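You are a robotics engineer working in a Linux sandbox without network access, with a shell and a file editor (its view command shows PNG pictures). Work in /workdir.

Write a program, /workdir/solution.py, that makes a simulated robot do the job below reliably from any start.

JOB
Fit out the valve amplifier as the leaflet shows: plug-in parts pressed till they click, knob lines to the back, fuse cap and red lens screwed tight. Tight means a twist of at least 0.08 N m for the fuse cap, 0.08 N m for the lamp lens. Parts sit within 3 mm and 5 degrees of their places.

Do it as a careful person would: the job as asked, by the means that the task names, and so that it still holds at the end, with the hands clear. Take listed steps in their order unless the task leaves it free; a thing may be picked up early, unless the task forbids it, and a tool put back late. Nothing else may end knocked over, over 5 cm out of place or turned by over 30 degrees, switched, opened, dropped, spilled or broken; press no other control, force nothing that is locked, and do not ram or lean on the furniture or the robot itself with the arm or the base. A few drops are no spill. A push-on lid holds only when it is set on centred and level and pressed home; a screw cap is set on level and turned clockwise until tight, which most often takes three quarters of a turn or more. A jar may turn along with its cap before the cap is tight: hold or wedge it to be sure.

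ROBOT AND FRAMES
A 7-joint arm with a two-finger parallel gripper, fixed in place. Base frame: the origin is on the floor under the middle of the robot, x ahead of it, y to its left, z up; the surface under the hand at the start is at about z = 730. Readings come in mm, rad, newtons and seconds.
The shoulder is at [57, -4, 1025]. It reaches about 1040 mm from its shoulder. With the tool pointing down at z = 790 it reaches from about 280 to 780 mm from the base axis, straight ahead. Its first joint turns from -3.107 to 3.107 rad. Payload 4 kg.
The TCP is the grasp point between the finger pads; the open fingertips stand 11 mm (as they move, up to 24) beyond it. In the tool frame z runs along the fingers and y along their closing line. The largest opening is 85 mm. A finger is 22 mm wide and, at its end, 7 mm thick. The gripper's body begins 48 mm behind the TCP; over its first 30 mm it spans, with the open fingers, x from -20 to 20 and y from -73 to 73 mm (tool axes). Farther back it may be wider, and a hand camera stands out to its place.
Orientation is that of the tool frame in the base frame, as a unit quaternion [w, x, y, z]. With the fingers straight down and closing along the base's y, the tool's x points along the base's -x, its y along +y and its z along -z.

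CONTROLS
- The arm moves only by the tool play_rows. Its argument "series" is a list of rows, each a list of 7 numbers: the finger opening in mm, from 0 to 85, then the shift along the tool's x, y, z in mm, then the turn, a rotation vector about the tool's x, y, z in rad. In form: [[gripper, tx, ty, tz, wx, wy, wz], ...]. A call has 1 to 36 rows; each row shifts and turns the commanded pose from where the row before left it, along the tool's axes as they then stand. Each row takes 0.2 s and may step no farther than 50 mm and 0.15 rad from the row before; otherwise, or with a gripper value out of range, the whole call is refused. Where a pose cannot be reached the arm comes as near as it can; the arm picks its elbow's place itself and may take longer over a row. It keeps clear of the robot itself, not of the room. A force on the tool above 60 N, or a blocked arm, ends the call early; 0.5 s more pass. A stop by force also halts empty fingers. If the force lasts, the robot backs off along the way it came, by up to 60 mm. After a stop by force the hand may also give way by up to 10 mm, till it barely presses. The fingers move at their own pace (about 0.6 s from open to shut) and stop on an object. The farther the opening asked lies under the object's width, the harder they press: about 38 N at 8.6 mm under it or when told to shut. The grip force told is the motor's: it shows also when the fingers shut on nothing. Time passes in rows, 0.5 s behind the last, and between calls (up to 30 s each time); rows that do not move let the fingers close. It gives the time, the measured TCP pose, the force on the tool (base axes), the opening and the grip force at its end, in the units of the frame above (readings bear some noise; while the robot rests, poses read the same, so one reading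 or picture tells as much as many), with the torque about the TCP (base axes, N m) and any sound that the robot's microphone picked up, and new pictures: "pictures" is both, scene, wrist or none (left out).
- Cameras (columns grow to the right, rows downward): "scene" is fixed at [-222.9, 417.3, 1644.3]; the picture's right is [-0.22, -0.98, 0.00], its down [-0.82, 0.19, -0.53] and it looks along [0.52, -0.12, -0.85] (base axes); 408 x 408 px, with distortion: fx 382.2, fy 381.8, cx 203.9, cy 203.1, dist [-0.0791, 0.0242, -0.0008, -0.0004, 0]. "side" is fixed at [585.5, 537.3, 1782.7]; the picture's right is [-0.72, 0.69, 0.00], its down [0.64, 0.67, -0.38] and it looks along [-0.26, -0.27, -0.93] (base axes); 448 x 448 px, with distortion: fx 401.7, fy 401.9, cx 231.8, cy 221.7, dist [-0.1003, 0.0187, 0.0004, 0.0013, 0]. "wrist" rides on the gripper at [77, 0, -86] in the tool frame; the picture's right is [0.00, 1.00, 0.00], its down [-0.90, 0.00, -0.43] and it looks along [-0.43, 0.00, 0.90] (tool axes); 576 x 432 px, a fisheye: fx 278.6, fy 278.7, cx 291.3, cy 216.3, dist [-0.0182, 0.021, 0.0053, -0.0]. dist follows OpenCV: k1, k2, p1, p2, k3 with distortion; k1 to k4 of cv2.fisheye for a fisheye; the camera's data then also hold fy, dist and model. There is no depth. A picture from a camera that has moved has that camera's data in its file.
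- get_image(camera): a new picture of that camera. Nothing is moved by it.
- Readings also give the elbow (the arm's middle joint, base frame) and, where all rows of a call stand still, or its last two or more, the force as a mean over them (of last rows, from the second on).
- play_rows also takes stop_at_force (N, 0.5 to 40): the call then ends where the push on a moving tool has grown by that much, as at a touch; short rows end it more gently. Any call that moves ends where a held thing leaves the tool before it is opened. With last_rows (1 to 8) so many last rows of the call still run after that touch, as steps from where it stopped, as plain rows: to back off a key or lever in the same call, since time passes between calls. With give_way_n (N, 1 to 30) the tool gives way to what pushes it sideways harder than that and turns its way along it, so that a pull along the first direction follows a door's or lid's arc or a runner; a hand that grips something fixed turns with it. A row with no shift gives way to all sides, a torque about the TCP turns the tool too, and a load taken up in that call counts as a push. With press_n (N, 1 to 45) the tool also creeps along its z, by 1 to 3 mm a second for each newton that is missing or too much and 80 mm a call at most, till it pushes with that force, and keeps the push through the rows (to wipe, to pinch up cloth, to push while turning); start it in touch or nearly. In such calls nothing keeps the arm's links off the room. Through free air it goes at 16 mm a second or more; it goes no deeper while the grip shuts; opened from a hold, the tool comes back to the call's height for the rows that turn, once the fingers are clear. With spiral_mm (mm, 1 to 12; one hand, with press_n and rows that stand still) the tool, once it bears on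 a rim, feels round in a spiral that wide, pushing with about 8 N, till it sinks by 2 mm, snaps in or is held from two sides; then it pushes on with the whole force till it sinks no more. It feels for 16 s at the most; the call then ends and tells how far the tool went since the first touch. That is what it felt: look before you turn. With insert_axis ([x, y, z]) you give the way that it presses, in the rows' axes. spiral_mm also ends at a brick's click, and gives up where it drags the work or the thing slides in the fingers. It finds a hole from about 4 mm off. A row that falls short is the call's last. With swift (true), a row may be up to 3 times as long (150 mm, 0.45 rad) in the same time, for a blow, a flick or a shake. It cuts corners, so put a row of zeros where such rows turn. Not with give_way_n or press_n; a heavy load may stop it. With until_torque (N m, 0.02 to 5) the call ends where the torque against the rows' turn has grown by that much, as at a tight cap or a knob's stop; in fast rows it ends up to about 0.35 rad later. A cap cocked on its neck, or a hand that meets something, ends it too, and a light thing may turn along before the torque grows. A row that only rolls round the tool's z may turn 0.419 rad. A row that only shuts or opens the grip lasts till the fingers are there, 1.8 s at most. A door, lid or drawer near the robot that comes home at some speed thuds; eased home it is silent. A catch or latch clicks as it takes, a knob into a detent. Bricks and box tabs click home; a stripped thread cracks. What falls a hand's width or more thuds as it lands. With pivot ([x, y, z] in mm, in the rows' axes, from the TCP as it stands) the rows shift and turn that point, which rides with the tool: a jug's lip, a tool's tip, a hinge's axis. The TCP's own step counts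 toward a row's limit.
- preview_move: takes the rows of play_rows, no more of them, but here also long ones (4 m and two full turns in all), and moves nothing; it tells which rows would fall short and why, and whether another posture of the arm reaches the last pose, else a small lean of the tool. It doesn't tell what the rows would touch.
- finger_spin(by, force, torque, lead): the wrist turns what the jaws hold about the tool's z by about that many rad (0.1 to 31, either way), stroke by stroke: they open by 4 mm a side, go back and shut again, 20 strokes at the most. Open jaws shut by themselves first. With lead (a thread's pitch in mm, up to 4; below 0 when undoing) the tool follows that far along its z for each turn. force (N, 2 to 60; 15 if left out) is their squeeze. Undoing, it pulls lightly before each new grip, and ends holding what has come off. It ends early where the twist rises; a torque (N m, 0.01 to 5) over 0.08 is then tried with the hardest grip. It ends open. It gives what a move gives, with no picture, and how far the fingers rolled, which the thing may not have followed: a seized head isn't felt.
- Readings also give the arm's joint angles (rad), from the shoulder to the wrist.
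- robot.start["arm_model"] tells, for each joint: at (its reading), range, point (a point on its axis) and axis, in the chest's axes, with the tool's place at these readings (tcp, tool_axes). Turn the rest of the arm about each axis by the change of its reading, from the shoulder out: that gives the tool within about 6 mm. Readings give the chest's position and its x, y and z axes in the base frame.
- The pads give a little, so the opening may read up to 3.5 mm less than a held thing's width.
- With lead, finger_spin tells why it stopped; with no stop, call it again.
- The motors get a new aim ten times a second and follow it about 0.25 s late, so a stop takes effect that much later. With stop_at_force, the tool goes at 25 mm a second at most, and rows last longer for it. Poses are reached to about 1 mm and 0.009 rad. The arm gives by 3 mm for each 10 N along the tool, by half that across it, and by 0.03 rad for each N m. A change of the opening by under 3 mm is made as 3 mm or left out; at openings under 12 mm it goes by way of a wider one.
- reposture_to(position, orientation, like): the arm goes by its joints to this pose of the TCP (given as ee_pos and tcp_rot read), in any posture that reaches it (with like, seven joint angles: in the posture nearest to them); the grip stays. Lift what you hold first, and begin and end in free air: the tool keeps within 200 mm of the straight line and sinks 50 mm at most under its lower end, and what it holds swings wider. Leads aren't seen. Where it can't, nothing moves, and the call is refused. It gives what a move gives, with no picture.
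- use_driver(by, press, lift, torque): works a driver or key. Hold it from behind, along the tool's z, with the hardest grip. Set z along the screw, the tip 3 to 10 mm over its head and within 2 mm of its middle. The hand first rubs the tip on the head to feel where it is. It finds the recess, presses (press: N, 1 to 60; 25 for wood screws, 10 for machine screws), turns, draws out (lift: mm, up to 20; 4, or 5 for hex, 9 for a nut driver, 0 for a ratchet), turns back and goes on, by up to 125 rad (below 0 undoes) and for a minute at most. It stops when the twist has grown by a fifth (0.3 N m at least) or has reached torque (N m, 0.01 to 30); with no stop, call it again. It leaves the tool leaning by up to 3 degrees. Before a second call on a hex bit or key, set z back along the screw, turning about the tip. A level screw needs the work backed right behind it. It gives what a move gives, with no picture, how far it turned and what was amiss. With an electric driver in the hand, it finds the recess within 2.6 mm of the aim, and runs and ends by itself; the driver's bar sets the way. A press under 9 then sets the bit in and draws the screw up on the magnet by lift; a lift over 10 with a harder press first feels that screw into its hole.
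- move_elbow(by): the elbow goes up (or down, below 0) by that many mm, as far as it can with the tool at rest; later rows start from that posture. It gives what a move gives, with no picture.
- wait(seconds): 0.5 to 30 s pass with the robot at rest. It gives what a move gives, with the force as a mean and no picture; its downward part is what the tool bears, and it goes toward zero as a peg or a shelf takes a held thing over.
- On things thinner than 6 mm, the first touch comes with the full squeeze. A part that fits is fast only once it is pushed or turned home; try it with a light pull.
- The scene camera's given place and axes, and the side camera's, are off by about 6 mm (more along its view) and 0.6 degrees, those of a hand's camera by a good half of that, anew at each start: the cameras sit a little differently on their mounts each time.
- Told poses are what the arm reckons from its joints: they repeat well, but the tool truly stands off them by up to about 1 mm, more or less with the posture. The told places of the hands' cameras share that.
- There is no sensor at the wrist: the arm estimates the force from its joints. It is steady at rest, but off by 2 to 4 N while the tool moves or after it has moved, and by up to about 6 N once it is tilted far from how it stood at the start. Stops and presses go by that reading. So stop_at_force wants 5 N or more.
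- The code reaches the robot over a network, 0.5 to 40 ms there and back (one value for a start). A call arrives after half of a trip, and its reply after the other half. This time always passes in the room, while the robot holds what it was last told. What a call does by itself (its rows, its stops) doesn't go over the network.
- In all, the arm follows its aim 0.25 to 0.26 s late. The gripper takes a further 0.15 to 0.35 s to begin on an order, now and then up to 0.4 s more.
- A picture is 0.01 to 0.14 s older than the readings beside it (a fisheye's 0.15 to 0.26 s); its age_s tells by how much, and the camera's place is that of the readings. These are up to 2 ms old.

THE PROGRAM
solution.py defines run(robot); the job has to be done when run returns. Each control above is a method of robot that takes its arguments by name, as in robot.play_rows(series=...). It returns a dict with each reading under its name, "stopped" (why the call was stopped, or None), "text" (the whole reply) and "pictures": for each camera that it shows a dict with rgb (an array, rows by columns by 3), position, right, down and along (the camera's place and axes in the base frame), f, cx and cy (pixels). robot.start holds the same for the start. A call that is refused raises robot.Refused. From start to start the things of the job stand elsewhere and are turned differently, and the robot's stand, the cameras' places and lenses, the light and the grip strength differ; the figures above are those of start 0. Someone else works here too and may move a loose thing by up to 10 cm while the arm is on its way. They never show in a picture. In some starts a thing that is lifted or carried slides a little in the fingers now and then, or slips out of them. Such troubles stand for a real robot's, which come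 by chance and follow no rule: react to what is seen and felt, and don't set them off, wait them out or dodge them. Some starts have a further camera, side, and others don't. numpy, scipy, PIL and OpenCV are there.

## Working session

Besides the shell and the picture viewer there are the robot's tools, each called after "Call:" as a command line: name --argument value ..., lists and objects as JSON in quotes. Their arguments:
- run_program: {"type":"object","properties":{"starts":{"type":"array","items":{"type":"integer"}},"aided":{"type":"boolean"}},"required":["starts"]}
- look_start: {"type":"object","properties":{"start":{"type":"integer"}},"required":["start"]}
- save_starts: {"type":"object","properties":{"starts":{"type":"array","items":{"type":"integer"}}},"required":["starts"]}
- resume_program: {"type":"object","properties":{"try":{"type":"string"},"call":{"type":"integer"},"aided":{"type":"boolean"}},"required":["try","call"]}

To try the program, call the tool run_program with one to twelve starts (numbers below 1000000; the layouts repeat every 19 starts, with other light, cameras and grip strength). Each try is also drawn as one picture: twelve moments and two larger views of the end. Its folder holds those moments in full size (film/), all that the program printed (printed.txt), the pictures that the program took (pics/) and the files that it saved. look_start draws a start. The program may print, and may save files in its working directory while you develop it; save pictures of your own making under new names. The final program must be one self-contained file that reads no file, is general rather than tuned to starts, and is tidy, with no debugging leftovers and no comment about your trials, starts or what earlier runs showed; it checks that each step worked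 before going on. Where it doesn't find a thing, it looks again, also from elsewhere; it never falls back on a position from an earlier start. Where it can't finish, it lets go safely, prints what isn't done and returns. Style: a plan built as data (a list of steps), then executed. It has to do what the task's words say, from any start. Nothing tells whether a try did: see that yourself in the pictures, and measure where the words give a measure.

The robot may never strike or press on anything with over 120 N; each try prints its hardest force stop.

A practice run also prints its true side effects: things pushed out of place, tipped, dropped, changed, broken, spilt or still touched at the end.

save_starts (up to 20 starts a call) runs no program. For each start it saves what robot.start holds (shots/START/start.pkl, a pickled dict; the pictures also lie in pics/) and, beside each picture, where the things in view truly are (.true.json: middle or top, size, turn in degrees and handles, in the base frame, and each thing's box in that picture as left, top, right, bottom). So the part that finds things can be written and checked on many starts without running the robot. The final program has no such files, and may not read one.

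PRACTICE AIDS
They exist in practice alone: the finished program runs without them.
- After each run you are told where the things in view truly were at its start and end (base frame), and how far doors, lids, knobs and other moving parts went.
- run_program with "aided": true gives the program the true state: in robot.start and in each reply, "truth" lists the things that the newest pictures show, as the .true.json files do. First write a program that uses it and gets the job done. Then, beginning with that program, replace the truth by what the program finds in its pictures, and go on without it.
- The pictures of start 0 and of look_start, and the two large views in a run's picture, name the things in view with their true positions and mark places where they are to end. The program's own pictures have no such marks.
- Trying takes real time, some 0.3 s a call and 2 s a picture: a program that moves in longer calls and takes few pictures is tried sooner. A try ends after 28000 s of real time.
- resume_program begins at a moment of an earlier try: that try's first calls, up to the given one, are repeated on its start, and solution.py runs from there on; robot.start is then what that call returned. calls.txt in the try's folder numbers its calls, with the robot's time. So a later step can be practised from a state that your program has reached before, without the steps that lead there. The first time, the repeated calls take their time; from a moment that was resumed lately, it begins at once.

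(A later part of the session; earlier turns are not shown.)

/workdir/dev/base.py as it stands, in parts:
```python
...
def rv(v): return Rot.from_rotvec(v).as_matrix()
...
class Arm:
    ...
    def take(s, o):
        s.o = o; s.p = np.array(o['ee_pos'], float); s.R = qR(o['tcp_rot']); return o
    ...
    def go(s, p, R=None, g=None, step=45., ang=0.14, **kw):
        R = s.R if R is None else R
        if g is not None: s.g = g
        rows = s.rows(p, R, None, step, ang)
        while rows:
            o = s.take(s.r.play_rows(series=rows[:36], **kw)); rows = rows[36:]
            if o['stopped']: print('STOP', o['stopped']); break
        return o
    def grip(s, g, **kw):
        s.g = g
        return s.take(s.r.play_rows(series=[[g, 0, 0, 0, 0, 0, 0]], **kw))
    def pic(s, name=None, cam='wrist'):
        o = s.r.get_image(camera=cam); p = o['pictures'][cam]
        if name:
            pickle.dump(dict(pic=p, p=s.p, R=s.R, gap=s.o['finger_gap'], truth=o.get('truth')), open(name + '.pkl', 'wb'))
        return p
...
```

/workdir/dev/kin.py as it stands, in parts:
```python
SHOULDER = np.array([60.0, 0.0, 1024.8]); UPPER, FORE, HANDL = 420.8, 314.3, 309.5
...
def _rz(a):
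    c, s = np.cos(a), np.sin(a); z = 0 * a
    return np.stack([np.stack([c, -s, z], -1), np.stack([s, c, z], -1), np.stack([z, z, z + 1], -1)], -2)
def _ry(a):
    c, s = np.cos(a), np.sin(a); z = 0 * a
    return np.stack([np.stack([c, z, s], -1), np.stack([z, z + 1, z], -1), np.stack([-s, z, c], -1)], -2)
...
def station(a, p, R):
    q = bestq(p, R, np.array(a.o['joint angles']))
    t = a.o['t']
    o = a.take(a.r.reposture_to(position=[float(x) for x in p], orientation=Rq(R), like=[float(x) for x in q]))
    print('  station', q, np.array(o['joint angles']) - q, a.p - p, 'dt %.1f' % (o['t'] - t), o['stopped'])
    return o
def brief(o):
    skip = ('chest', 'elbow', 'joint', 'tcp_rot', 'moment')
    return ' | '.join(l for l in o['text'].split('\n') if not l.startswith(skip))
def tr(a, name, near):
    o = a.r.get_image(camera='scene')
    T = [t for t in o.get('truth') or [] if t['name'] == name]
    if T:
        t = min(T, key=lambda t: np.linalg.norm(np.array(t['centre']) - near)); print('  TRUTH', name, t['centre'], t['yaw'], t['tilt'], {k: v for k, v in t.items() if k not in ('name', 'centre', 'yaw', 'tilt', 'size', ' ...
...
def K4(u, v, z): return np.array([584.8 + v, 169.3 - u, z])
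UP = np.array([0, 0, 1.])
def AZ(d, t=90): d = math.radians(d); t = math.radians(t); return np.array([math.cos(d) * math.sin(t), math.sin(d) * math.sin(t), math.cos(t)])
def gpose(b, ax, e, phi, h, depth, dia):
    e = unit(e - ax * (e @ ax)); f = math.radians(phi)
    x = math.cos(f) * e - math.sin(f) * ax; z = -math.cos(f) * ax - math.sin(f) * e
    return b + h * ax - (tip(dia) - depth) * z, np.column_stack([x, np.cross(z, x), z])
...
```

```bash
cd /workdir; cat dev/e2.py; cat dev/camlib.py dev/k4.py dev/truth.py dev/show.py
```

```text
def run(robot):
    a = Arm(robot)
    ax = AZ(245); job(a, 'smoothing capacitor', np.array([656, -195.5, 759.5]) - 27.5 * ax, ax, UP, 38, 42, 17, 35, K4(0, 62, 805), AZ(180), 25)
    job(a, 'rectifier valve', K4(-288, 63, 744), UP, AZ(35), -25, 67, 14, 43, K4(56, 62, 805), AZ(0), 25)
    job(a, 'power valve', K4(-330, -10, 744), UP, AZ(45), -15, 70, 16, 30, K4(32, 2, 805), AZ(0), 25, off=(2, 0))
    ax = AZ(183); job(a, 'small valve', np.array([582, 568.7, 741]) - 27.5 * ax, ax, AZ(93, 25), 45, 34, 10, 22, K4(-78, 2, 802), AZ(180), 20, clear=7)
    ax = AZ(166); job(a, 'valve shield', np.array([560, -181.5, 756]) - 32 * ax, ax, UP, 45, 45, 14, 28, K4(-78, 2, 802), AZ(180), 15)
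    ax = AZ(314,95); job(a, 'pilot lamp', np.array([390, 408.5, 748]) - 12.5 * ax, ax, UP, 45, 11, -3, 12, K4(132, -68, 804), AZ(200), 15, spiral=2) if False else None
    job(a, 'fuse', K4(-325, -143, 742), UP, AZ(90), 0, 27, 5, 6, K4(138, -12, 813), AZ(0), 15, spiral=2)
    job(a, 'lamp lens', K4(340, -137, 742), UP, AZ(90), 0, 15, 7, 23, K4(132, -68, 804), AZ(90), 0, screw=True)
    job(a, 'control knob', K4(228, -137, 742), UP, AZ(90), 0, 12, 7, 20, K4(-128, -60, 808), AZ(65), 20)
    job(a, 'control knob', K4(284, -137, 742), UP, AZ(90), 0, 12, 7, 20, K4(-28, -60, 808), AZ(90), 20, off=(1.5, 0))
import numpy as np, cv2, pickle
from scipy.spatial.transform import Rotation as Rot
class Cam:
    def __init__(s,pic,dp=None,dw=None):
        s.rgb=pic['rgb']; s.C=np.column_stack([pic['right'],pic['down'],pic['along']]); 
        u,_,vt=np.linalg.svd(s.C); s.C=u@vt
        s.p=np.array(pic['position'],float)
        if dp is not None:
            s.p=s.p+s.C@dp; s.C=s.C@Rot.from_rotvec(dw).as_matrix()
        s.f=np.array([pic['f'],pic.get('fy',pic['f'])]); s.c=np.array([pic['cx'],pic['cy']]); s.k=np.array(pic['dist']); s.model=pic['model']
    def proj(s,P):
        q=(np.asarray(P,float)-s.p)@s.C
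        r=np.hypot(q[...,0],q[...,1])+1e-9
        if s.model=='fisheye':
            t=np.arctan2(r,q[...,2]); t2=t*t
            d=t*(1+t2*(s.k[0]+t2*(s.k[1]+t2*(s.k[2]+t2*s.k[3]))))
            return q[...,:2]*(d/r)[...,None]*s.f+s.c
        x=q[...,0]/q[...,2]; y=q[...,1]/q[...,2]; r2=x*x+y*y; k=s.k
        d=1+r2*(k[0]+r2*(k[1]+r2*k[4]))
        return np.stack([x*d+2*k[2]*x*y+k[3]*(r2+2*x*x), y*d+k[2]*(r2+2*y*y)+2*k[3]*x*y],-1)*s.f+s.c
    def ray(s,uv):
        m=(np.asarray(uv,float)-s.c)/s.f; d=np.linalg.norm(m,axis=-1)+1e-12; t=d.copy()
        for _ in range(12):
            t2=t*t; t=d/(1+t2*(s.k[0]+t2*(s.k[1]+t2*(s.k[2]+t2*s.k[3]))))
        return np.concatenate([m*(np.sin(t)/d)[...,None],np.cos(t)[...,None]],-1)@s.C.T
    def warp(s,P):
        uv=s.proj(P).astype(np.float32)
        return cv2.remap(s.rgb,uv[...,0],uv[...,1],cv2.INTER_CUBIC)
def load(f): return pickle.load(open(f,'rb'))
def tri(cams,uvs):
    A=np.zeros((3,3)); b=np.zeros(3)
    for c,uv in zip(cams,uvs):
        d=c.ray(np.array(uv,float)); M=np.eye(3)-np.outer(d,d); A+=M; b+=M@c.p
    return np.linalg.solve(A,b)
import sys,glob; sys.path.insert(0,'dev')
from camlib import *
he,_=pickle.load(open('dev/he4.pkl','rb'))
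def cam(f): return Cam(load(f)['pic'],he[:3],he[3:])
O=np.array([584.8,169.3])
def W(u,v,z): return np.stack(np.broadcast_arrays(O[0]+v,O[1]-u,z+0*u),-1)
def K(P): return np.array([O[1]-P[1],P[0]-O[0],P[2]])
def rect(c,u0,u1,v0,v1,z,s=0.25,grid=10):
    u,v=np.meshgrid(np.arange(u0,u1,s),np.arange(v1,v0,-s))
    im=c.warp(W(u,v,z))[:,:,::-1].copy()
    for a in range(int(np.ceil(u0/grid))*grid,int(u1),grid):
        x=int(round((a-u0)/s)); cv2.line(im,(x,0),(x,8),(0,0,255),1); cv2.putText(im,str(a),(x-10,20),0,0.35,(0,0,255))
        for b in range(int(np.ceil(v0/grid))*grid,int(v1),grid): im[min(int(round((v1-b)/s)),len(im)-1),x]=(255,0,255)
    for b in range(int(np.ceil(v0/grid))*grid,int(v1),grid):
        y=int(round((v1-b)/s)); cv2.line(im,(0,y),(8,y),(0,0,255),1); cv2.putText(im,str(b),(10,y+4),0,0.35,(0,0,255))
    return im
def circ(u,v,z,r): a=np.linspace(0,2*np.pi,49); return W(u+r*np.cos(a),v+r*np.sin(a),z+0*a)
def seg(a,b): t=np.linspace(0,1,30)[:,None]; p=np.array(a)*(1-t)+np.array(b)*t; return W(p[:,0],p[:,1],p[:,2])
def box(u0,u1,v0,v1,z0,z1):
    c=[(u0,v0),(u1,v0),(u1,v1),(u0,v1)]; L=[]
    for i in range(4):
        L+=[seg((*c[i],z0),(*c[i],z1)),seg((*c[i],z0),(*c[i-1],z0)),seg((*c[i],z1),(*c[i-1],z1))]
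    return L
def draw(c,L,sc=3):
    im=cv2.resize(c.rgb[:,:,::-1],None,fx=sc,fy=sc,interpolation=cv2.INTER_CUBIC)
    for P in L:
        uv=(c.proj(P)+.5)*sc-.5
        for p in uv[::1]:
            if 0<=p[0]<im.shape[1]-1 and 0<=p[1]<im.shape[0]-1: im[int(round(p[1])),int(round(p[0]))]=(255,0,255)
    return im
import json,numpy as np
def things(s):
    d={}
    for c in ['scene','side','wrist']:
        for t in json.load(open(f'/workdir/shots/{s}/pics/000_{c}.true.json'))['things']: d[(t['name'],tuple(t['centre']))]=t
    return list(d.values())
def kit(s):
    k=[t for t in things(s%19) if t['name']=='control knob' and t['yaw'] in (-20,-65)][0]
    yaw=np.radians(k['yaw']-25); R=np.array([[np.cos(yaw),-np.sin(yaw)],[np.sin(yaw),np.cos(yaw)]])
    return np.array(k['centre'][:2])-R@[228,-137],yaw,R
import sys,pickle,cv2,numpy as np
# show.py out scale cols [crop x0 y0 x1 y1] files
def load(f):
    if f.endswith('.pkl'): return pickle.load(open(f,'rb'))['pic']['rgb'][:,:,::-1]
    return cv2.imread(f)
a=sys.argv[1:]; out=a[0]; sc=float(a[1]); cols=int(a[2]); a=a[3:]; crop=None; rot=False
if a[0]=='rot': rot=True; a=a[1:]
if a[0]=='crop': crop=[int(x) for x in a[1:5]]; a=a[5:]
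ims=[]
for f in a:
    im=load(f)
    if crop: im=im[crop[1]:crop[3],crop[0]:crop[2]]
    if rot: im=im[::-1,::-1]
    im=cv2.resize(np.ascontiguousarray(im),None,fx=sc,fy=sc,interpolation=cv2.INTER_CUBIC)
    cv2.putText(im,f.split('/')[-1],(4,14),0,0.5,(0,255,255),1)
    ims.append(im)
while len(ims)%cols: ims.append(ims[0]*0)
cv2.imwrite(out,np.vstack([np.hstack(ims[i:i+cols]) for i in range(0,len(ims),cols)]))
```

View /workdir/start0/pics/000_scene.png

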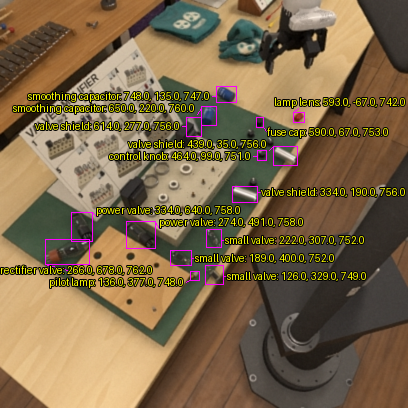

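View /workdir/start0/pics/000_wrist.png

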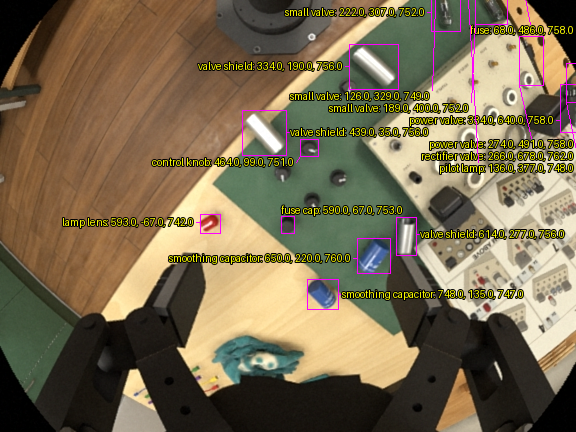

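```bash
cd /workdir; ls runs/009_start4 runs/009_start4/film | head -80; cat runs/009_start4/calls.txt | head -70
```

```text
runs/009_start4:
calls.txt
control knobA.pkl
control knobB.pkl
control knobH.pkl
film
film.png
fuseA.pkl
fuseB.pkl
fuseH.pkl
lamp lensA.pkl
lamp lensB.pkl
lamp lensH.pkl
pics
power valveA.pkl
power valveB.pkl
power valveH.pkl
printed.txt
rectifier valveA.pkl
rectifier valveB.pkl
rectifier valveH.pkl
small valveA.pkl
small valveB.pkl
small valveH.pkl
smoothing capacitorA.pkl
smoothing capacitorB.pkl
smoothing capacitorH.pkl
solution.py
valve shieldA.pkl
valve shieldB.pkl
valve shieldH.pkl

runs/009_start4/film:
00_0s.png
01_41s.png
02_58s.png
03_83s.png
04_108s.png
05_147s.png
06_185s.png
07_229s.png
08_290s.png
09_370s.png
10_393s.png
11_401s.png
1 1.3 s play_rows
2 6.4 s reposture_to
3 7.5 s play_rows
4 9.1 s play_rows
5 9.8 s play_rows
6 11.5 s play_rows
7 12.2 s play_rows
8 13.7 s play_rows
9 15.1 s play_rows
10 15.1 s get_image
11 21.2 s reposture_to
12 22.5 s play_rows
13 23.3 s play_rows
14 24.0 s play_rows
15 24.1 s get_image
16 24.1 s get_image
17 41.2 s play_rows
18 41.3 s get_image
19 43.9 s play_rows
20 44.8 s play_rows
21 46.3 s play_rows
22 46.3 s get_image
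23 46.4 s get_image
24 47.1 s play_rows
25 53.1 s reposture_to
26 54.5 s play_rows
27 56.1 s play_rows
28 56.8 s play_rows
29 58.5 s play_rows
30 59.2 s play_rows
31 60.6 s play_rows
32 61.7 s play_rows
33 61.7 s get_image
34 64.0 s reposture_to
35 65.4 s play_rows
36 66.1 s play_rows
37 66.9 s play_rows
38 66.9 s get_image
39 67.0 s get_image
40 72.6 s play_rows
41 72.6 s get_image
42 74.1 s play_rows
43 75.5 s play_rows
44 76.8 s play_rows
45 76.8 s get_image
46 76.9 s get_image
47 77.6 s play_rows
48 80.5 s reposture_to
49 81.7 s play_rows
50 83.3 s play_rows
51 84.0 s play_rows
52 86.1 s play_rows
53 86.8 s play_rows
54 88.2 s play_rows
55 89.1 s play_rows
56 89.1 s get_image
57 91.6 s reposture_to
58 93.0 s play_rows
59 93.7 s play_rows
60 94.5 s play_rows
61 94.5 s get_image
62 94.6 s get_image
63 98.0 s play_rows
64 98.0 s get_image
65 99.5 s play_rows
66 100.6 s play_rows
67 102.0 s play_rows
68 102.0 s get_image
69 102.0 s get_image
70 102.8 s play_rows
```

```bash
cd /workdir; grep -n "station\|==\|TRUTH" runs/009_start4/printed.txt | cut -c1-200
```

```text
1:== smoothing capacitor
2:  station [-0.73  1.07 -0.    0.96 -0.86  1.51  2.1 ] [-0.01  0.   -0.03 -0.    0.03 -0.01 -0.01] [-0.1  -0.11 -0.2 ] dt 5.1 None
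5:  station [ 0.41  0.51 -0.    1.85  0.99  0.3   1.84] [-0.02  0.   -0.02  0.    0.02  0.   -0.01] [-0.36 -0.2  -0.61] dt 6.1 None
7:  TRUTH smoothing capacitor [651.0, 170.0, 832.0] -167.0 31 {}
10:  TRUTH smoothing capacitor [645.0, 170.0, 829.0] -169.0 28 {}
13:  TRUTH smoothing capacitor [618.0, 175.0, 820.0] -69.0 115 {}
14:== rectifier valve
15:  station [ 0.67  0.86 -0.    1.09  0.04  0.75 -0.08] [ 0.    0.    0.01  0.   -0.01 -0.    0.  ] [-0.05 -0.01 -0.3 ] dt 6.0 None
18:  station [ 0.25  0.49 -0.    1.62  0.18  0.61 -0.37] [-0.   -0.    0.    0.   -0.01 -0.    0.01] [-0.02 -0.4   0.04] dt 2.3 None
20:  TRUTH rectifier valve [648.0, 113.0, 864.0] -126.0 1 {}
23:  TRUTH rectifier valve [649.0, 115.0, 850.0] -128.0 3 {}
27:  TRUTH rectifier valve [650.0, 115.0, 850.0] -128.0 3 {}
28:== power valve
29:  station [ 0.77  0.91  0.    0.93 -0.01  1.04  0.02] [-0.    0.   -0.01 -0.    0.01  0.   -0.  ] [-0.29  0.31 -0.9 ] dt 2.9 None
32:  station [ 0.3   0.46 -0.    1.59  0.1   0.84 -0.36] [-0.01  0.    0.   -0.   -0.    0.    0.01] [-0.3   0.   -0.05] dt 2.5 None
34:  TRUTH power valve [590.0, 138.0, 856.0] -135.0 0 {}
37:  TRUTH power valve [588.0, 138.0, 841.0] -135.0 2 {}
41:  TRUTH power valve [588.0, 138.0, 841.0] -135.0 2 {}
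42:== small valve
43:  station [ 1.16  1.27  0.    0.47  0.89  1.42 -1.08] [ 0.01 -0.    0.05  0.01 -0.04 -0.01  0.  ] [ 0.07 -0.28  0.  ] dt 3.6 None
46:  station [ 0.69  0.5  -0.    2.01  1.62  0.47  0.98] [ 0.01 -0.    0.02  0.    0.   -0.02  0.  ] [-0.33  0.2   0.13] dt 12.3 None
48:  TRUTH small valve [598.0, 247.0, 830.0] -135.0 0 {}
51:  TRUTH small valve [598.0, 251.0, 830.0] -135.0 0 {}
54:  TRUTH small valve [597.0, 250.0, 830.0] -135.0 1 {}
55:== valve shield
56:  station [-0.43  0.42 -0.    2.32  0.35 -0.4  -0.19] [-0.01  0.   -0.    0.    0.02 -0.   -0.01] [-0.52 -0.73 -0.1 ] dt 4.2 None
59:  station [ 0.69  0.49 -0.    2.    1.57  0.47  1.05] [-0.01  0.   -0.01 -0.01 -0.02  0.01  0.02] [ 0.28 -0.1  -0.28] dt 11.7 None
61:  TRUTH valve shield [586.0, 249.0, 839.0] -111.0 82 {}
64:  TRUTH valve shield [583.0, 246.0, 816.0] -88.0 90 {}
67:  TRUTH valve shield [584.0, 247.0, 816.0] -89.0 90 {}
68:== fuse
69:  station [ 0.91  0.87 -0.    0.98  0.    1.29  0.66] [-0.01  0.   -0.02  0.    0.02  0.   -0.01] [-0.1  0.  -0.2] dt 5.6 None
72:  station [ 0.06  0.58  0.    1.43 -0.    1.13 -0.06] [-0.   -0.    0.   -0.   -0.    0.    0.01] [-0.1  -0.5   0.25] dt 2.9 None
74:  TRUTH fuse [573.0, 32.0, 834.0] 157.0 1 {}
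77:  TRUTH fuse [573.0, 32.0, 809.0] 165.0 1 {}
81:  TRUTH fuse [573.0, 32.0, 809.0] 166.0 0 {}
82:== lamp lens
83:  station [-0.41  0.44 -0.    1.81  0.    0.9   1.99] [-0.01  0.   -0.02 -0.    0.01 -0.   -0.01] [ 0.   0.1 -0.2] dt 6.7 None
86:  station [ 0.08  0.49  0.    1.67 -0.    0.98  1.49] [-0.03  0.   -0.03 -0.    0.02 -0.   -0.01] [0.2  0.8  0.31] dt 2.3 None
88:  TRUTH lamp lens [516.0, 38.0, 824.0] -89.0 0 {}
94:  TRUTH lamp lens [517.0, 38.0, 815.0] 115.0 0 {}
97:  TRUTH lamp lens [517.0, 38.0, 813.0] -42.0 0 {}
98:  TRUTH lamp lens [517.0, 38.0, 813.0] -42.0 0 {}
99:== control knob
100:  station [-0.15  0.38 -0.    1.91  0.    0.85  1.72] [-0.03  0.   -0.04 -0.    0.02  0.   -0.02] [ 0.5 -0.1 -0.4] dt 7.5 None
103:  station [ 0.57  0.68 -0.    1.31 -0.    1.15  0.57] [ 0.    0.    0.01 -0.   -0.    0.    0.01] [-0.1   0.7  -0.32] dt 4.1 None
105:  TRUTH control knob [524.0, 298.0, 821.0] -90.0 0 {}
108:  TRUTH control knob [525.0, 298.0, 805.0] -90.0 0 {}
112:  TRUTH control knob [525.0, 298.0, 805.0] -90.0 0 {}
113:== control knob
114:  station [-0.29  0.4  -0.    1.87  0.    0.87  1.86] [-0.03  0.   -0.03 -0.    0.01  0.   -0.01] [-0.1  0.2  0.3] dt 4.5 None
117:  station [ 0.4   0.58 -0.    1.5  -0.    1.06  1.17] [-0.03  0.   -0.04  0.    0.03 -0.01 -0.02] [-0.1   0.6  -0.22] dt 2.7 None
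119:  TRUTH control knob [526.0, 197.0, 822.0] -129.0 0 {}
122:  TRUTH control knob [525.0, 198.0, 805.0] -129.0 0 {}
126:  TRUTH control knob [525.0, 198.0, 805.0] -129.0 0 {}
```

View /workdir/runs/009_start4/film.png

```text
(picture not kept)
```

```bash
cd /workdir; cat > dev/e3.py <<'EOF'
def ih(a, name, tag, cam='scene'):
    o = a.r.get_image(camera=cam)
    T = [t for t in o.get('truth') or [] if t['name'] == name]
    if not T: print('  IH', tag, 'none'); return
    t = min(T, key=lambda t: np.linalg.norm(np.array(t['centre']) - a.p))
    print('  IH', tag, 'tool', a.R.T @ (np.array(t['centre']) - a.p), 'tilt', t['tilt'], t['centre'], 'gap', a.o['finger_gap'], a.o['gripper_force'], 'F', a.o['wrist_force'], 'q', np.array(a.o['joint angles']))
def job2(a, name, b, ax, e, phi, h, depth, dia, dst, e2, force, spiral=3, clear=14, cart=True):
    robot = a.r
    print('==', name)
    p, R = gpose(b, ax, e, phi, h, depth, dia)
    a.go([a.p[0], a.p[1], max(a.p[2], 950)]); station(a, np.array([*p[:2], 950]), R)
    a.go(p + UP * 35, R, g=min(85, dia + clear)); a.go(p, R, step=8); a.go(p, R); ih(a, name, 'at')
    a.grip(0); a.grip(0); ih(a, name, 'shut')
    bt = a.R.T @ (b - a.p)
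    a.go(p + UP * 20, R, step=5); ih(a, name, 'lift'); a.go([*p[:2], 950], R); ih(a, name, 'high')
    d = np.array(dst)
    p2, R2 = gpose(d, UP, e2, phi, h, depth, dia)
    if cart: a.go(p2 + UP * 100, R2, step=25, ang=0.1)
    else: station(a, p2 + UP * 100, R2)
    ih(a, name, 'over')
    a.go(p2 + UP * 4, R2, step=20); a.go(p2 + UP * 4, R2); ih(a, name, 'low'); a.pic(name + 'A')
    def where(): print('  bottom', a.p + a.R @ bt - dst)
    o = a.take(robot.play_rows(series=[[0, 0, 0, 0, 0, 0, 0]] * 10, press_n=force, spiral_mm=spiral, insert_axis=[float(x) for x in -a.R[2]])); print(brief(o)); where()
    ih(a, name, 'in')
    a.grip(min(85, dia + clear)); a.go(a.p + [0, 0, 90], step=20); tr(a, name, d); a.pic(name + 'B')
def run(robot):
    a = Arm(robot)
    ax = AZ(245); job2(a, 'smoothing capacitor', np.array([656, -195.5, 759.5]) - 27.5 * ax, ax, UP, 38, 30, 14, 35, K4(0, 62, 805), AZ(180), 25)
    ax = AZ(166); job2(a, 'valve shield', np.array([560, -181.5, 756]) - 32 * ax, ax, UP, 45, 36, 12, 28, K4(-78, 2, 802), AZ(180), 15)
EOF
cat dev/base.py dev/kin.py dev/e3.py > solution.py
```

```text
(no output)
```

Call:
run_program --starts '[4]' --aided true

```text
start 4: the program ran to its end; ended at 66 s after 50 calls; force stops 0; side effects: none; picture: runs/010_start4/film.png
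truly, at the start (base frame, mm): fuse middle [442.0, 495.0, 758.0], turned -90.0 degrees; small valve middle [582.0, 570.0, 740.0], turned 91.0 degrees; valve shield middle [631.0, -50.0, 756.0], turned 2.0 degrees; small valve middle [742.0, 471.0, 752.0], turned -61.0 degrees; valve shield middle [702.0, -130.0, 756.0], turned 69.0 degrees; small valve middle [475.0, 614.0, 741.0], turned -90.0 degrees; valve shield middle [560.0, -181.0, 756.0], turned 76.0 degrees; power valve middle [575.0, 500.0, 790.0], turned -90.0 degrees; power valve middle [602.0, 354.0, 758.0], turned 9.0 degrees; rectifier valve middle [648.0, 458.0, 799.0], turned -90.0 degrees; smoothing capacitor middle [628.0, -119.0, 760.0], turned -83.0 degrees; smoothing capacitor middle [656.0, -195.0, 759.0], turned 159.0 degrees; pilot lamp middle [390.0, 409.0, 748.0], turned -108.0 degrees; fuse cap middle [515.0, -170.0, 753.0], turned -90.0 degrees; lamp lens middle [448.0, -170.0, 757.0], turned -90.0 degrees; control knob middle [448.0, -58.0, 751.0], turned -65.0 degrees
truly, at the end (base frame, mm): small valve middle [582.0, 570.0, 740.0], turned 91.0 degrees; valve shield middle [631.0, -50.0, 756.0], turned 2.0 degrees; small valve middle [742.0, 471.0, 752.0], turned -61.0 degrees; valve shield middle [702.0, -130.0, 756.0], turned 69.0 degrees; small valve middle [475.0, 614.0, 741.0], turned -90.0 degrees; valve shield middle [587.0, 248.0, 826.0], turned -174.0 degrees; power valve middle [575.0, 500.0, 790.0], turned -90.0 degrees; power valve middle [602.0, 354.0, 758.0], turned 9.0 degrees; rectifier valve middle [648.0, 458.0, 799.0], turned -90.0 degrees; smoothing capacitor middle [628.0, -119.0, 760.0], turned -83.0 degrees; smoothing capacitor middle [647.0, 170.0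, 820.0], turned -169.0 degrees; pilot lamp middle [390.0, 409.0, 748.0], turned -108.0 degrees; fuse cap middle [515.0, -170.0, 753.0], turned -90.0 degrees; lamp lens middle [448.0, -170.0, 757.0], turned -90.0 degrees; control knob middle [448.0, -58.0, 751.0], turned -65.0 degrees; control knob middle [448.0, -114.0, 751.0], turned -130.0 degrees
34.4 38.3 F [-0.8, -1.0, -2.9] q [-0.74  1.   -0.05  0.93 -0.82  1.54  2.  ]
  IH over tool [ 2.12 -0.28 11.44] tilt 1 [647.0, 169.0, 932.0] gap 34.4 38.5 F [-1.5, -1.6, 0.4] q [0.67 0.49 0.36 1.84 0.34 0.23 2.44]
  IH low tool [ 1.43 -0.44 11.66] tilt 0 [647.0, 169.0, 836.0] gap 34.4 39.0 F [0.0, -1.4, 0.4] q [ 0.71  0.69  0.44  1.93  0.35 -0.04  2.35]
t: 26.6 | ee_pos: [640.9, 169.8, 830.0] | wrist_force: [-1.7, -1.9, 1.2] | mean force: [-2.12, -2.48, 9.05] | finger_gap: 34.4 | gripper_force: 38.5 | the tool went since the first touch: [-0.4, 0.2, -8.1] | heard: snap | stopped in row 10: it sank and bears again, or is held from two sides; the commanded pose is now the measured one
  bottom [  0.2    0.5  -12.31]
  IH in tool [ 1.55  0.23 11.61] tilt 0 [647.0, 170.0, 820.0] gap 34.4 38.5 F [-1.7, -1.9, 1.2] q [ 0.76  0.74  0.51  1.95  0.33 -0.12  2.32]
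  TRUTH smoothing capacitor [647.0, 170.0, 820.0] -169.0 0 {}
== valve shield
  station [-0.21  0.31  0.26  2.24 -2.25  0.27  2.37] [-0.03 -0.01 -0.04  0.01 -0.03 -0.    0.04] [-0.08  0.2   0.1 ] dt 8.4 None
  IH at tool [ 2.17  0.2  15.8 ] tilt 90 [560.0, -181.0, 756.0] gap 42.5 0.4 F [-3.8, 0.2, 7.1] q [-0.    0.95  0.58  2.35 -2.66  0.99  2.6 ]
  IH shut tool [ 1.58  0.38 16.61] tilt 90 [561.0, -181.0, 756.0] gap 27.9 38.6 F [-4.0, 2.1, 9.5] q [ 0.    0.94  0.58  2.35 -2.66  0.99  2.6 ]
  IH lift tool [ 1.44  0.49 16.34] tilt 90 [560.0, -183.0, 770.0] gap 27.9 39.2 F [-0.9, -1.3, 1.1] q [ 0.01  0.89  0.59  2.35 -2.62  0.94  2.58]
  IH high tool [ 1.55 -0.1  16.73] tilt 90 [560.0, -182.0, 940.0] gap 27.9 38.9 F [-0.2, -0.8, 1.6] q [-0.09  0.3   0.43  2.25 -2.14  0.32  2.26]
  IH over tool [ 1.82 -0.5  17.03] tilt 0 [590.0, 247.0, 934.0] gap 27.9 38.4 F [-1.2, -1.5, 0.8] q [ 1.27  0.55  0.83  2.   -2.52 -0.09 -1.26]
  IH low tool [ 1.35 -0.37 16.41] tilt 0 [589.0, 247.0, 837.0] gap 27.9 38.4 F [-2.0, -1.1, 0.8] q [ 1.29  0.84  0.9   2.07 -2.61  0.19 -1.35]
t: 63.4 | ee_pos: [576.0, 248.5, 838.6] | wrist_force: [1.1, -2.7, 2.5] | mean force: [-1.79, -2.77, 8.22] | finger_gap: 27.9 | gripper_force: 38.9 | the tool went since the first touch: [-3.0, 0.8, -8.2] | heard: snap | stopped in row 10: it sank and bears again, or is held from two sides; the commanded pose is now the measured one
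  bottom [ 0.45  1.93 -7.28]
  IH in tool [ 1.33 -0.16 16.68] tilt 1 [587.0, 248.0, 826.0] gap 27.9 38.9 F [1.1, -2.7, 2.5] q [ 1.33  0.9   0.93  2.08 -2.65  0.21 -1.39]
  TRUTH valve shield [587.0, 248.0, 826.0] -174.0 0 {}
```

```bash
cd /workdir; ls runs/007_start4/*.pkl runs/004_start4/*.pkl | xargs -n1 basename | tr '\n' ' '; python dev/show.py v/a.png 1 3 $(ls runs/004_start4/l*.pkl | head -3) $(ls runs/004_start4/r*.pkl | head -3)
```

```text
ch0.pkl ch1.pkl ch2.pkl ch3.pkl ch4.pkl ch5.pkl ch6.pkl l0.pkl l1.pkl l2.pkl l3.pkl l4.pkl l5.pkl leaf0.pkl leaf1.pkl leaf2.pkl r0.pkl r1.pkl r2.pkl r3.pkl r4.pkl cap.pkl cap2.pkl fuse.pkl lamp.pkl leafA.pkl leafB.pkl lens.pkl power.pkl rect.pkl shield.pkl shield2.pkl small.pkl small2.pkl sock1.pkl sock2.pkl 
```

View /workdir/v/a.png

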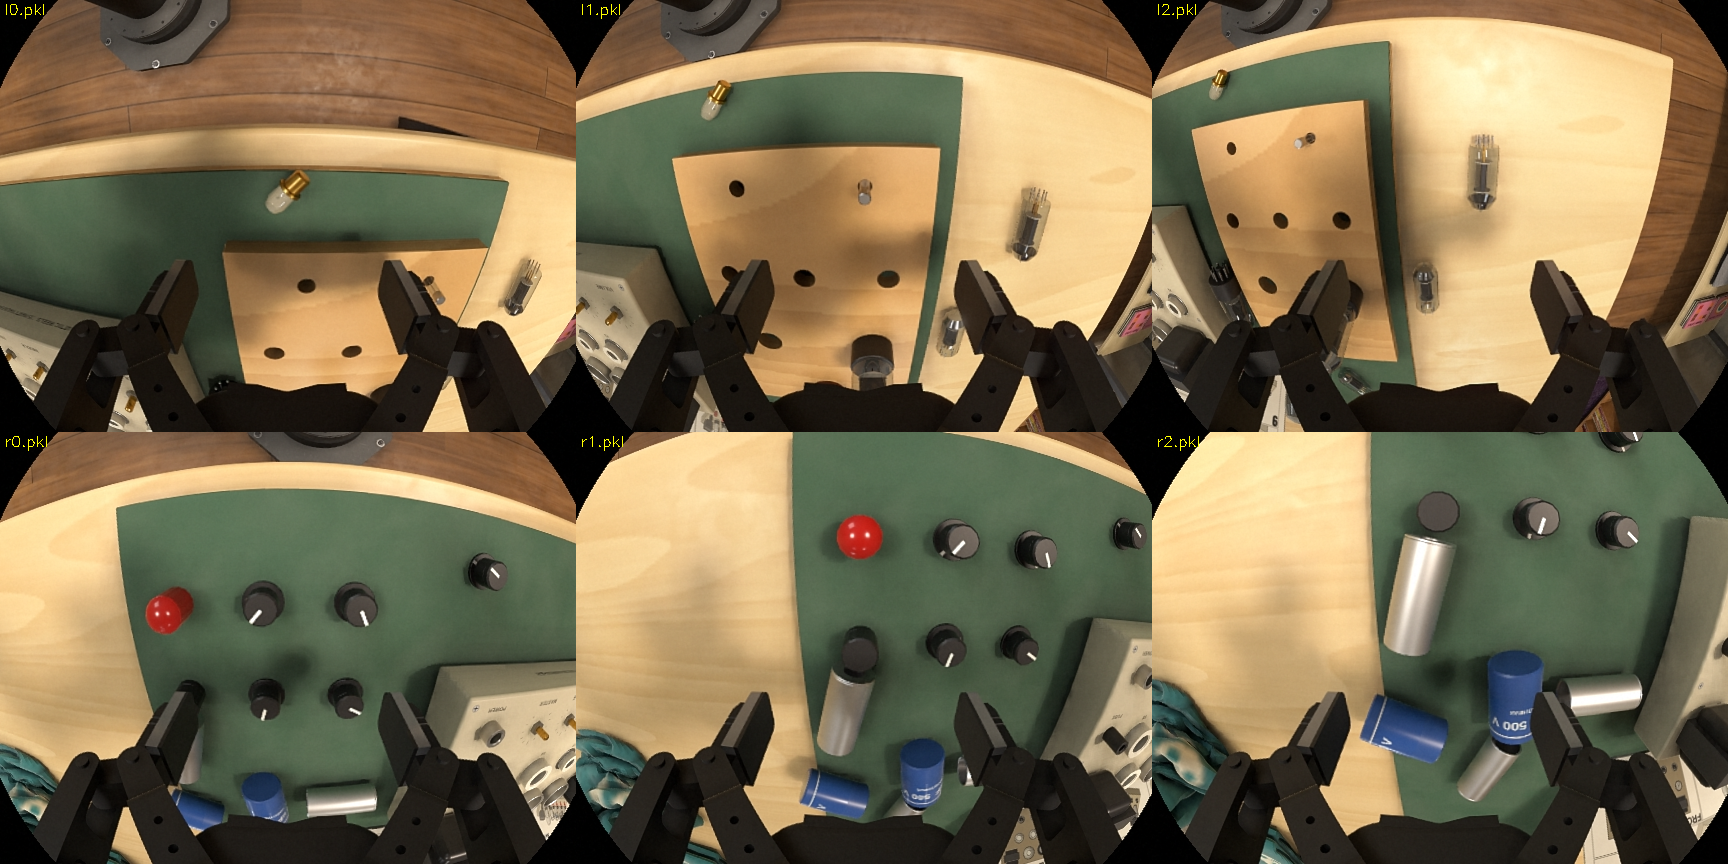

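```bash
cd /workdir; cd runs/007_start4; python ../../dev/show.py ../../v/a.png 1.5 5 crop 180 60 400 330 cap.pkl cap2.pkl fuse.pkl lamp.pkl lens.pkl power.pkl rect.pkl shield.pkl small.pkl small2.pkl
```

```text
(no output)
```

View /workdir/v/a.png

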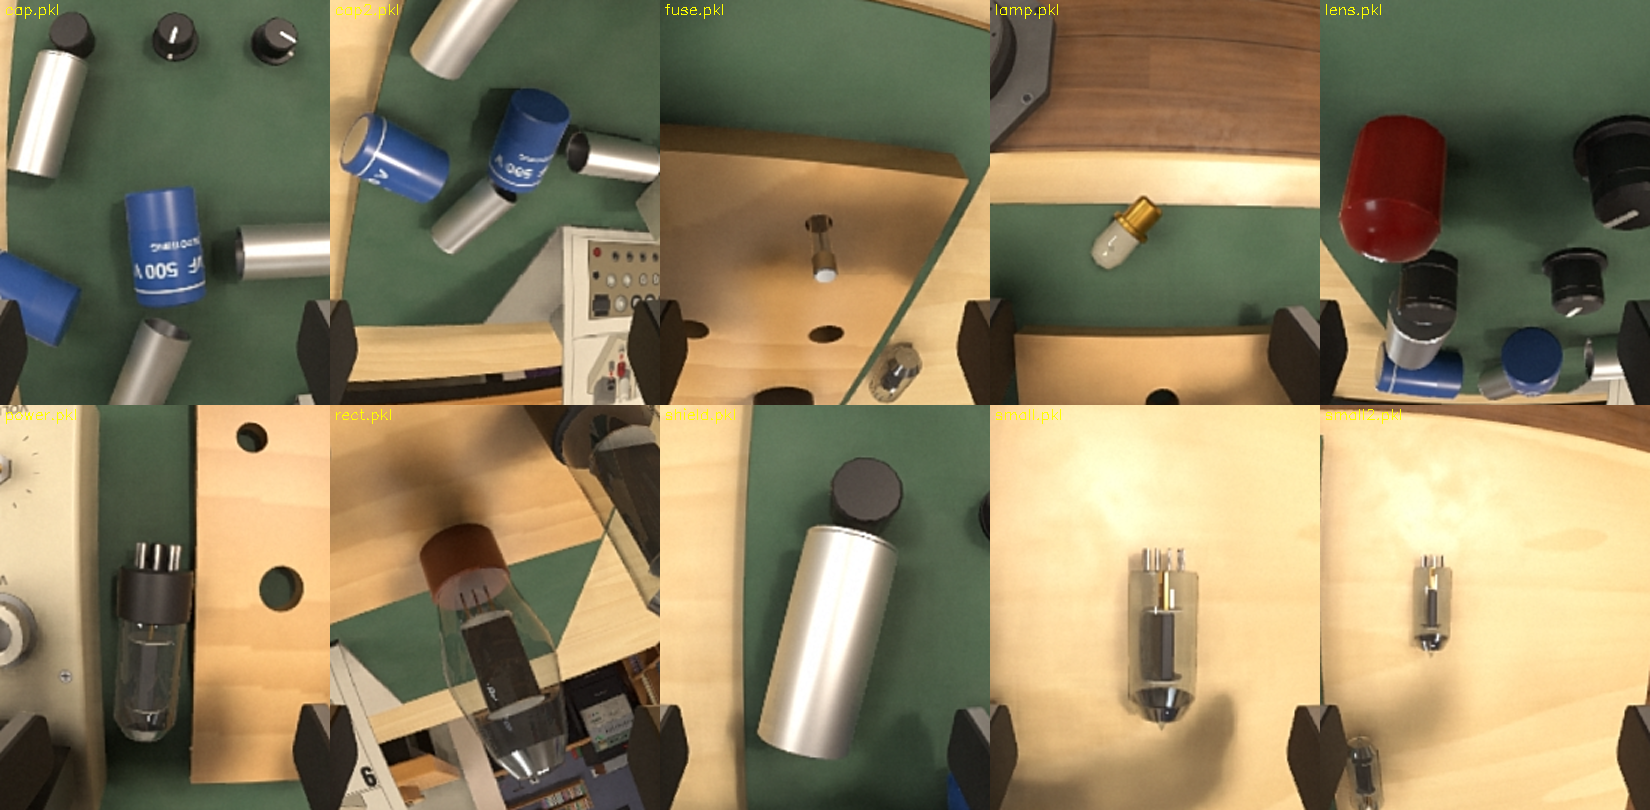

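```bash
cd /workdir; cat >> dev/kin.py <<'EOF'
def fk(q):
    q = np.asarray(q, float)
    A = _rz(q[..., 0]) @ _ry(q[..., 1]); E = SHOULDER + UPPER * A[..., 2]
    B = A @ _rz(-q[..., 2]) @ _ry(q[..., 3]); W = E + FORE * B[..., 2]
    R = B @ _rz(-q[..., 4]) @ _ry(q[..., 5]) @ _rz(np.pi - q[..., 6])
    return W + HANDL * R[..., 2], R, E, W
EOF
cat > /tmp/t.py <<'EOF'
exec(open('dev/base.py').read()); exec(open('dev/kin.py').read())
cases=[([1.16,1.27,0,0.47,0.89,1.42,-1.08],[0.69,0.5,0,2.01,1.62,0.47,0.98],12.3),([-0.43,0.42,0,2.32,0.35,-0.4,-0.19],[0.69,0.49,0,2,1.57,0.47,1.05],11.7),([-0.73,1.07,0,0.96,-0.86,1.51,2.1],[0.41,0.51,0,1.85,0.99,0.3,1.84],6.1),([0.67,0.86,0,1.09,0.04,0.75,-0.08],[0.25,0.49,0,1.62,0.18,0.61,-0.37],2.3),([0.91,0.87,0,0.98,0,1.29,0.66],[0.06,0.58,0,1.43,0,1.13,-0.06],2.9),([-0.41,0.44,0,1.81,0,0.9,1.99],[0.08,0.49,0,1.67,0,0.98,1.49],2.3),([-0.15,0.38,0,1.91,0,0.85,1.72],[0.57,0.68,0,1.31,0,1.15,0.57],4.1),([0.41,0.51,0,1.85,0.99,0.3,1.84],[0.67,0.86,0,1.09,0.04,0.75,-0.08],6.0)]
for a,b,dt in cases:
    a=np.array(a);b=np.array(b);t=np.linspace(0,1,21)[:,None]
    p=fk(a+(b-a)*t)[0]; line=p[0]+(p[-1]-p[0])*t
    print(dt,np.abs(b-a).max(),'sink',min(p[0,2],p[-1,2])-p[:,2].min(),'dev',np.linalg.norm(p-line,axis=1).max(),p[0],p[-1])
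EOF
python /tmp/t.py
```

```text
12.3 2.06 sink 0.0 dev 116.66107344725664 [567.56 569.84 898.88] [577.77 245.82 921.78]
11.7 1.24 sink 41.0606797222797 dev 57.919069499970554 [ 540.87 -175.07  901.6 ] [577.96 245.75 926.71]
6.1 1.85 sink 77.57593999692335 dev 122.03871625416123 [ 647.13 -211.25  898.52] [640.27 168.83 923.74]
2.3 0.53 sink 0.0 dev 28.498750143438176 [647.78 454.91 903.34] [645.2  116.66 954.77]
2.9 0.8500000000000001 sink 0.0 dev 59.063913520892015 [443.13 492.85 900.03] [574.64  30.92 933.64]
2.3 0.5 sink 0.0 dev 14.262680995860302 [ 446.27 -167.89  898.6 ] [518.37  36.75 911.93]
4.1 1.15 sink 0.0 dev 45.40775916997495 [448.62 -58.73 899.03] [524.88 297.97 914.57]
6.0 1.9200000000000002 sink 0.0 dev 46.62347341522548 [640.27 168.83 923.74] [647.78 454.91 903.34]
```

```bash
cd /workdir; python - <<'EOF'
s=open('dev/e3.py').read()
s=s[:s.index('def run(robot)')]
s+='''
def screw(a, name, src, h, depth, dia, dst, yaw):
    robot = a.r
    print('==', name)
    p, R = gpose(src, UP, AZ(0), 0, h, depth, dia)
    a.go([a.p[0], a.p[1], max(a.p[2], 950)]); station(a, np.array([*p[:2], 950]), R)
    a.go(p + UP * 35, R, g=dia + 12); a.go(p, R, step=8); a.go(p, R); a.grip(0); a.grip(0); ih(a, name, 'shut')
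    bt = a.R.T @ (src - a.p)
    a.go([*p[:2], 900], R)
    p2, R2 = gpose(dst, UP, AZ(yaw), 0, h, depth, dia)
    a.go(p2 + UP * 50, R2); a.go(p2 + UP * 20, R2, step=20); a.go(p2 + UP * 20, R2)
    def where(): print('  bottom', a.p + a.R @ bt - dst, 'moment', a.o['moment'], 'q7', a.o['joint angles'][6])
    o = a.go(a.p + [0, 0, -36], step=1, stop_at_force=6); print(brief(o)); where(); ih(a, name, 'touch')
    for i in range(6):
        o = a.take(robot.play_rows(series=[[0, 0, 0, 0, 0, 0, 0.2]] * 12, press_n=6, until_torque=0.15)); print(brief(o)); where(); tr(a, name, dst)
        if o['stopped']: break
        a.grip(dia + 8); a.go(a.p, a.R @ rv([0, 0, -2.4]), ang=0.4); a.grip(0); a.grip(0)
    a.grip(dia + 10); a.go(a.p + [0, 0, 70], step=20); tr(a, name, dst); a.pic(name + 'B')
def run(robot):
    a = Arm(robot)
    ax = AZ(314, 95); b = np.array([390, 408.5, 748]) - 12.5 * ax
    f = math.radians(35)
    # corner A at e=-4.3, h=19
    Th = 19 - 11 * math.sin(f); Te = -4.3 + 11 * math.cos(f)
    job2(a, 'pilot lamp', b, ax, UP, 35, Th + Te * math.cos(f) / math.sin(f) * -1, -Te / math.sin(f), 11, K4(132, -68, 803.5), AZ(180), 15, spiral=2, clear=10)
    screw(a, 'lamp lens', K4(340, -137, 742), 15, 3, 23, K4(132, -68, 803.5), 60)
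    job2(a, 'fuse', K4(-325, -143, 742), UP, AZ(90), 0, 28, 2, 6, K4(138, -12, 813), AZ(0), 15, spiral=2)
    screw(a, 'fuse cap', K4(340, -70, 742), 15, 1, 22, K4(138, -12, 813), 60)
'''
open('dev/e4.py','w').write(s)
EOF
cat dev/base.py dev/kin.py dev/e4.py > solution.py
```

```text
(no output)
```

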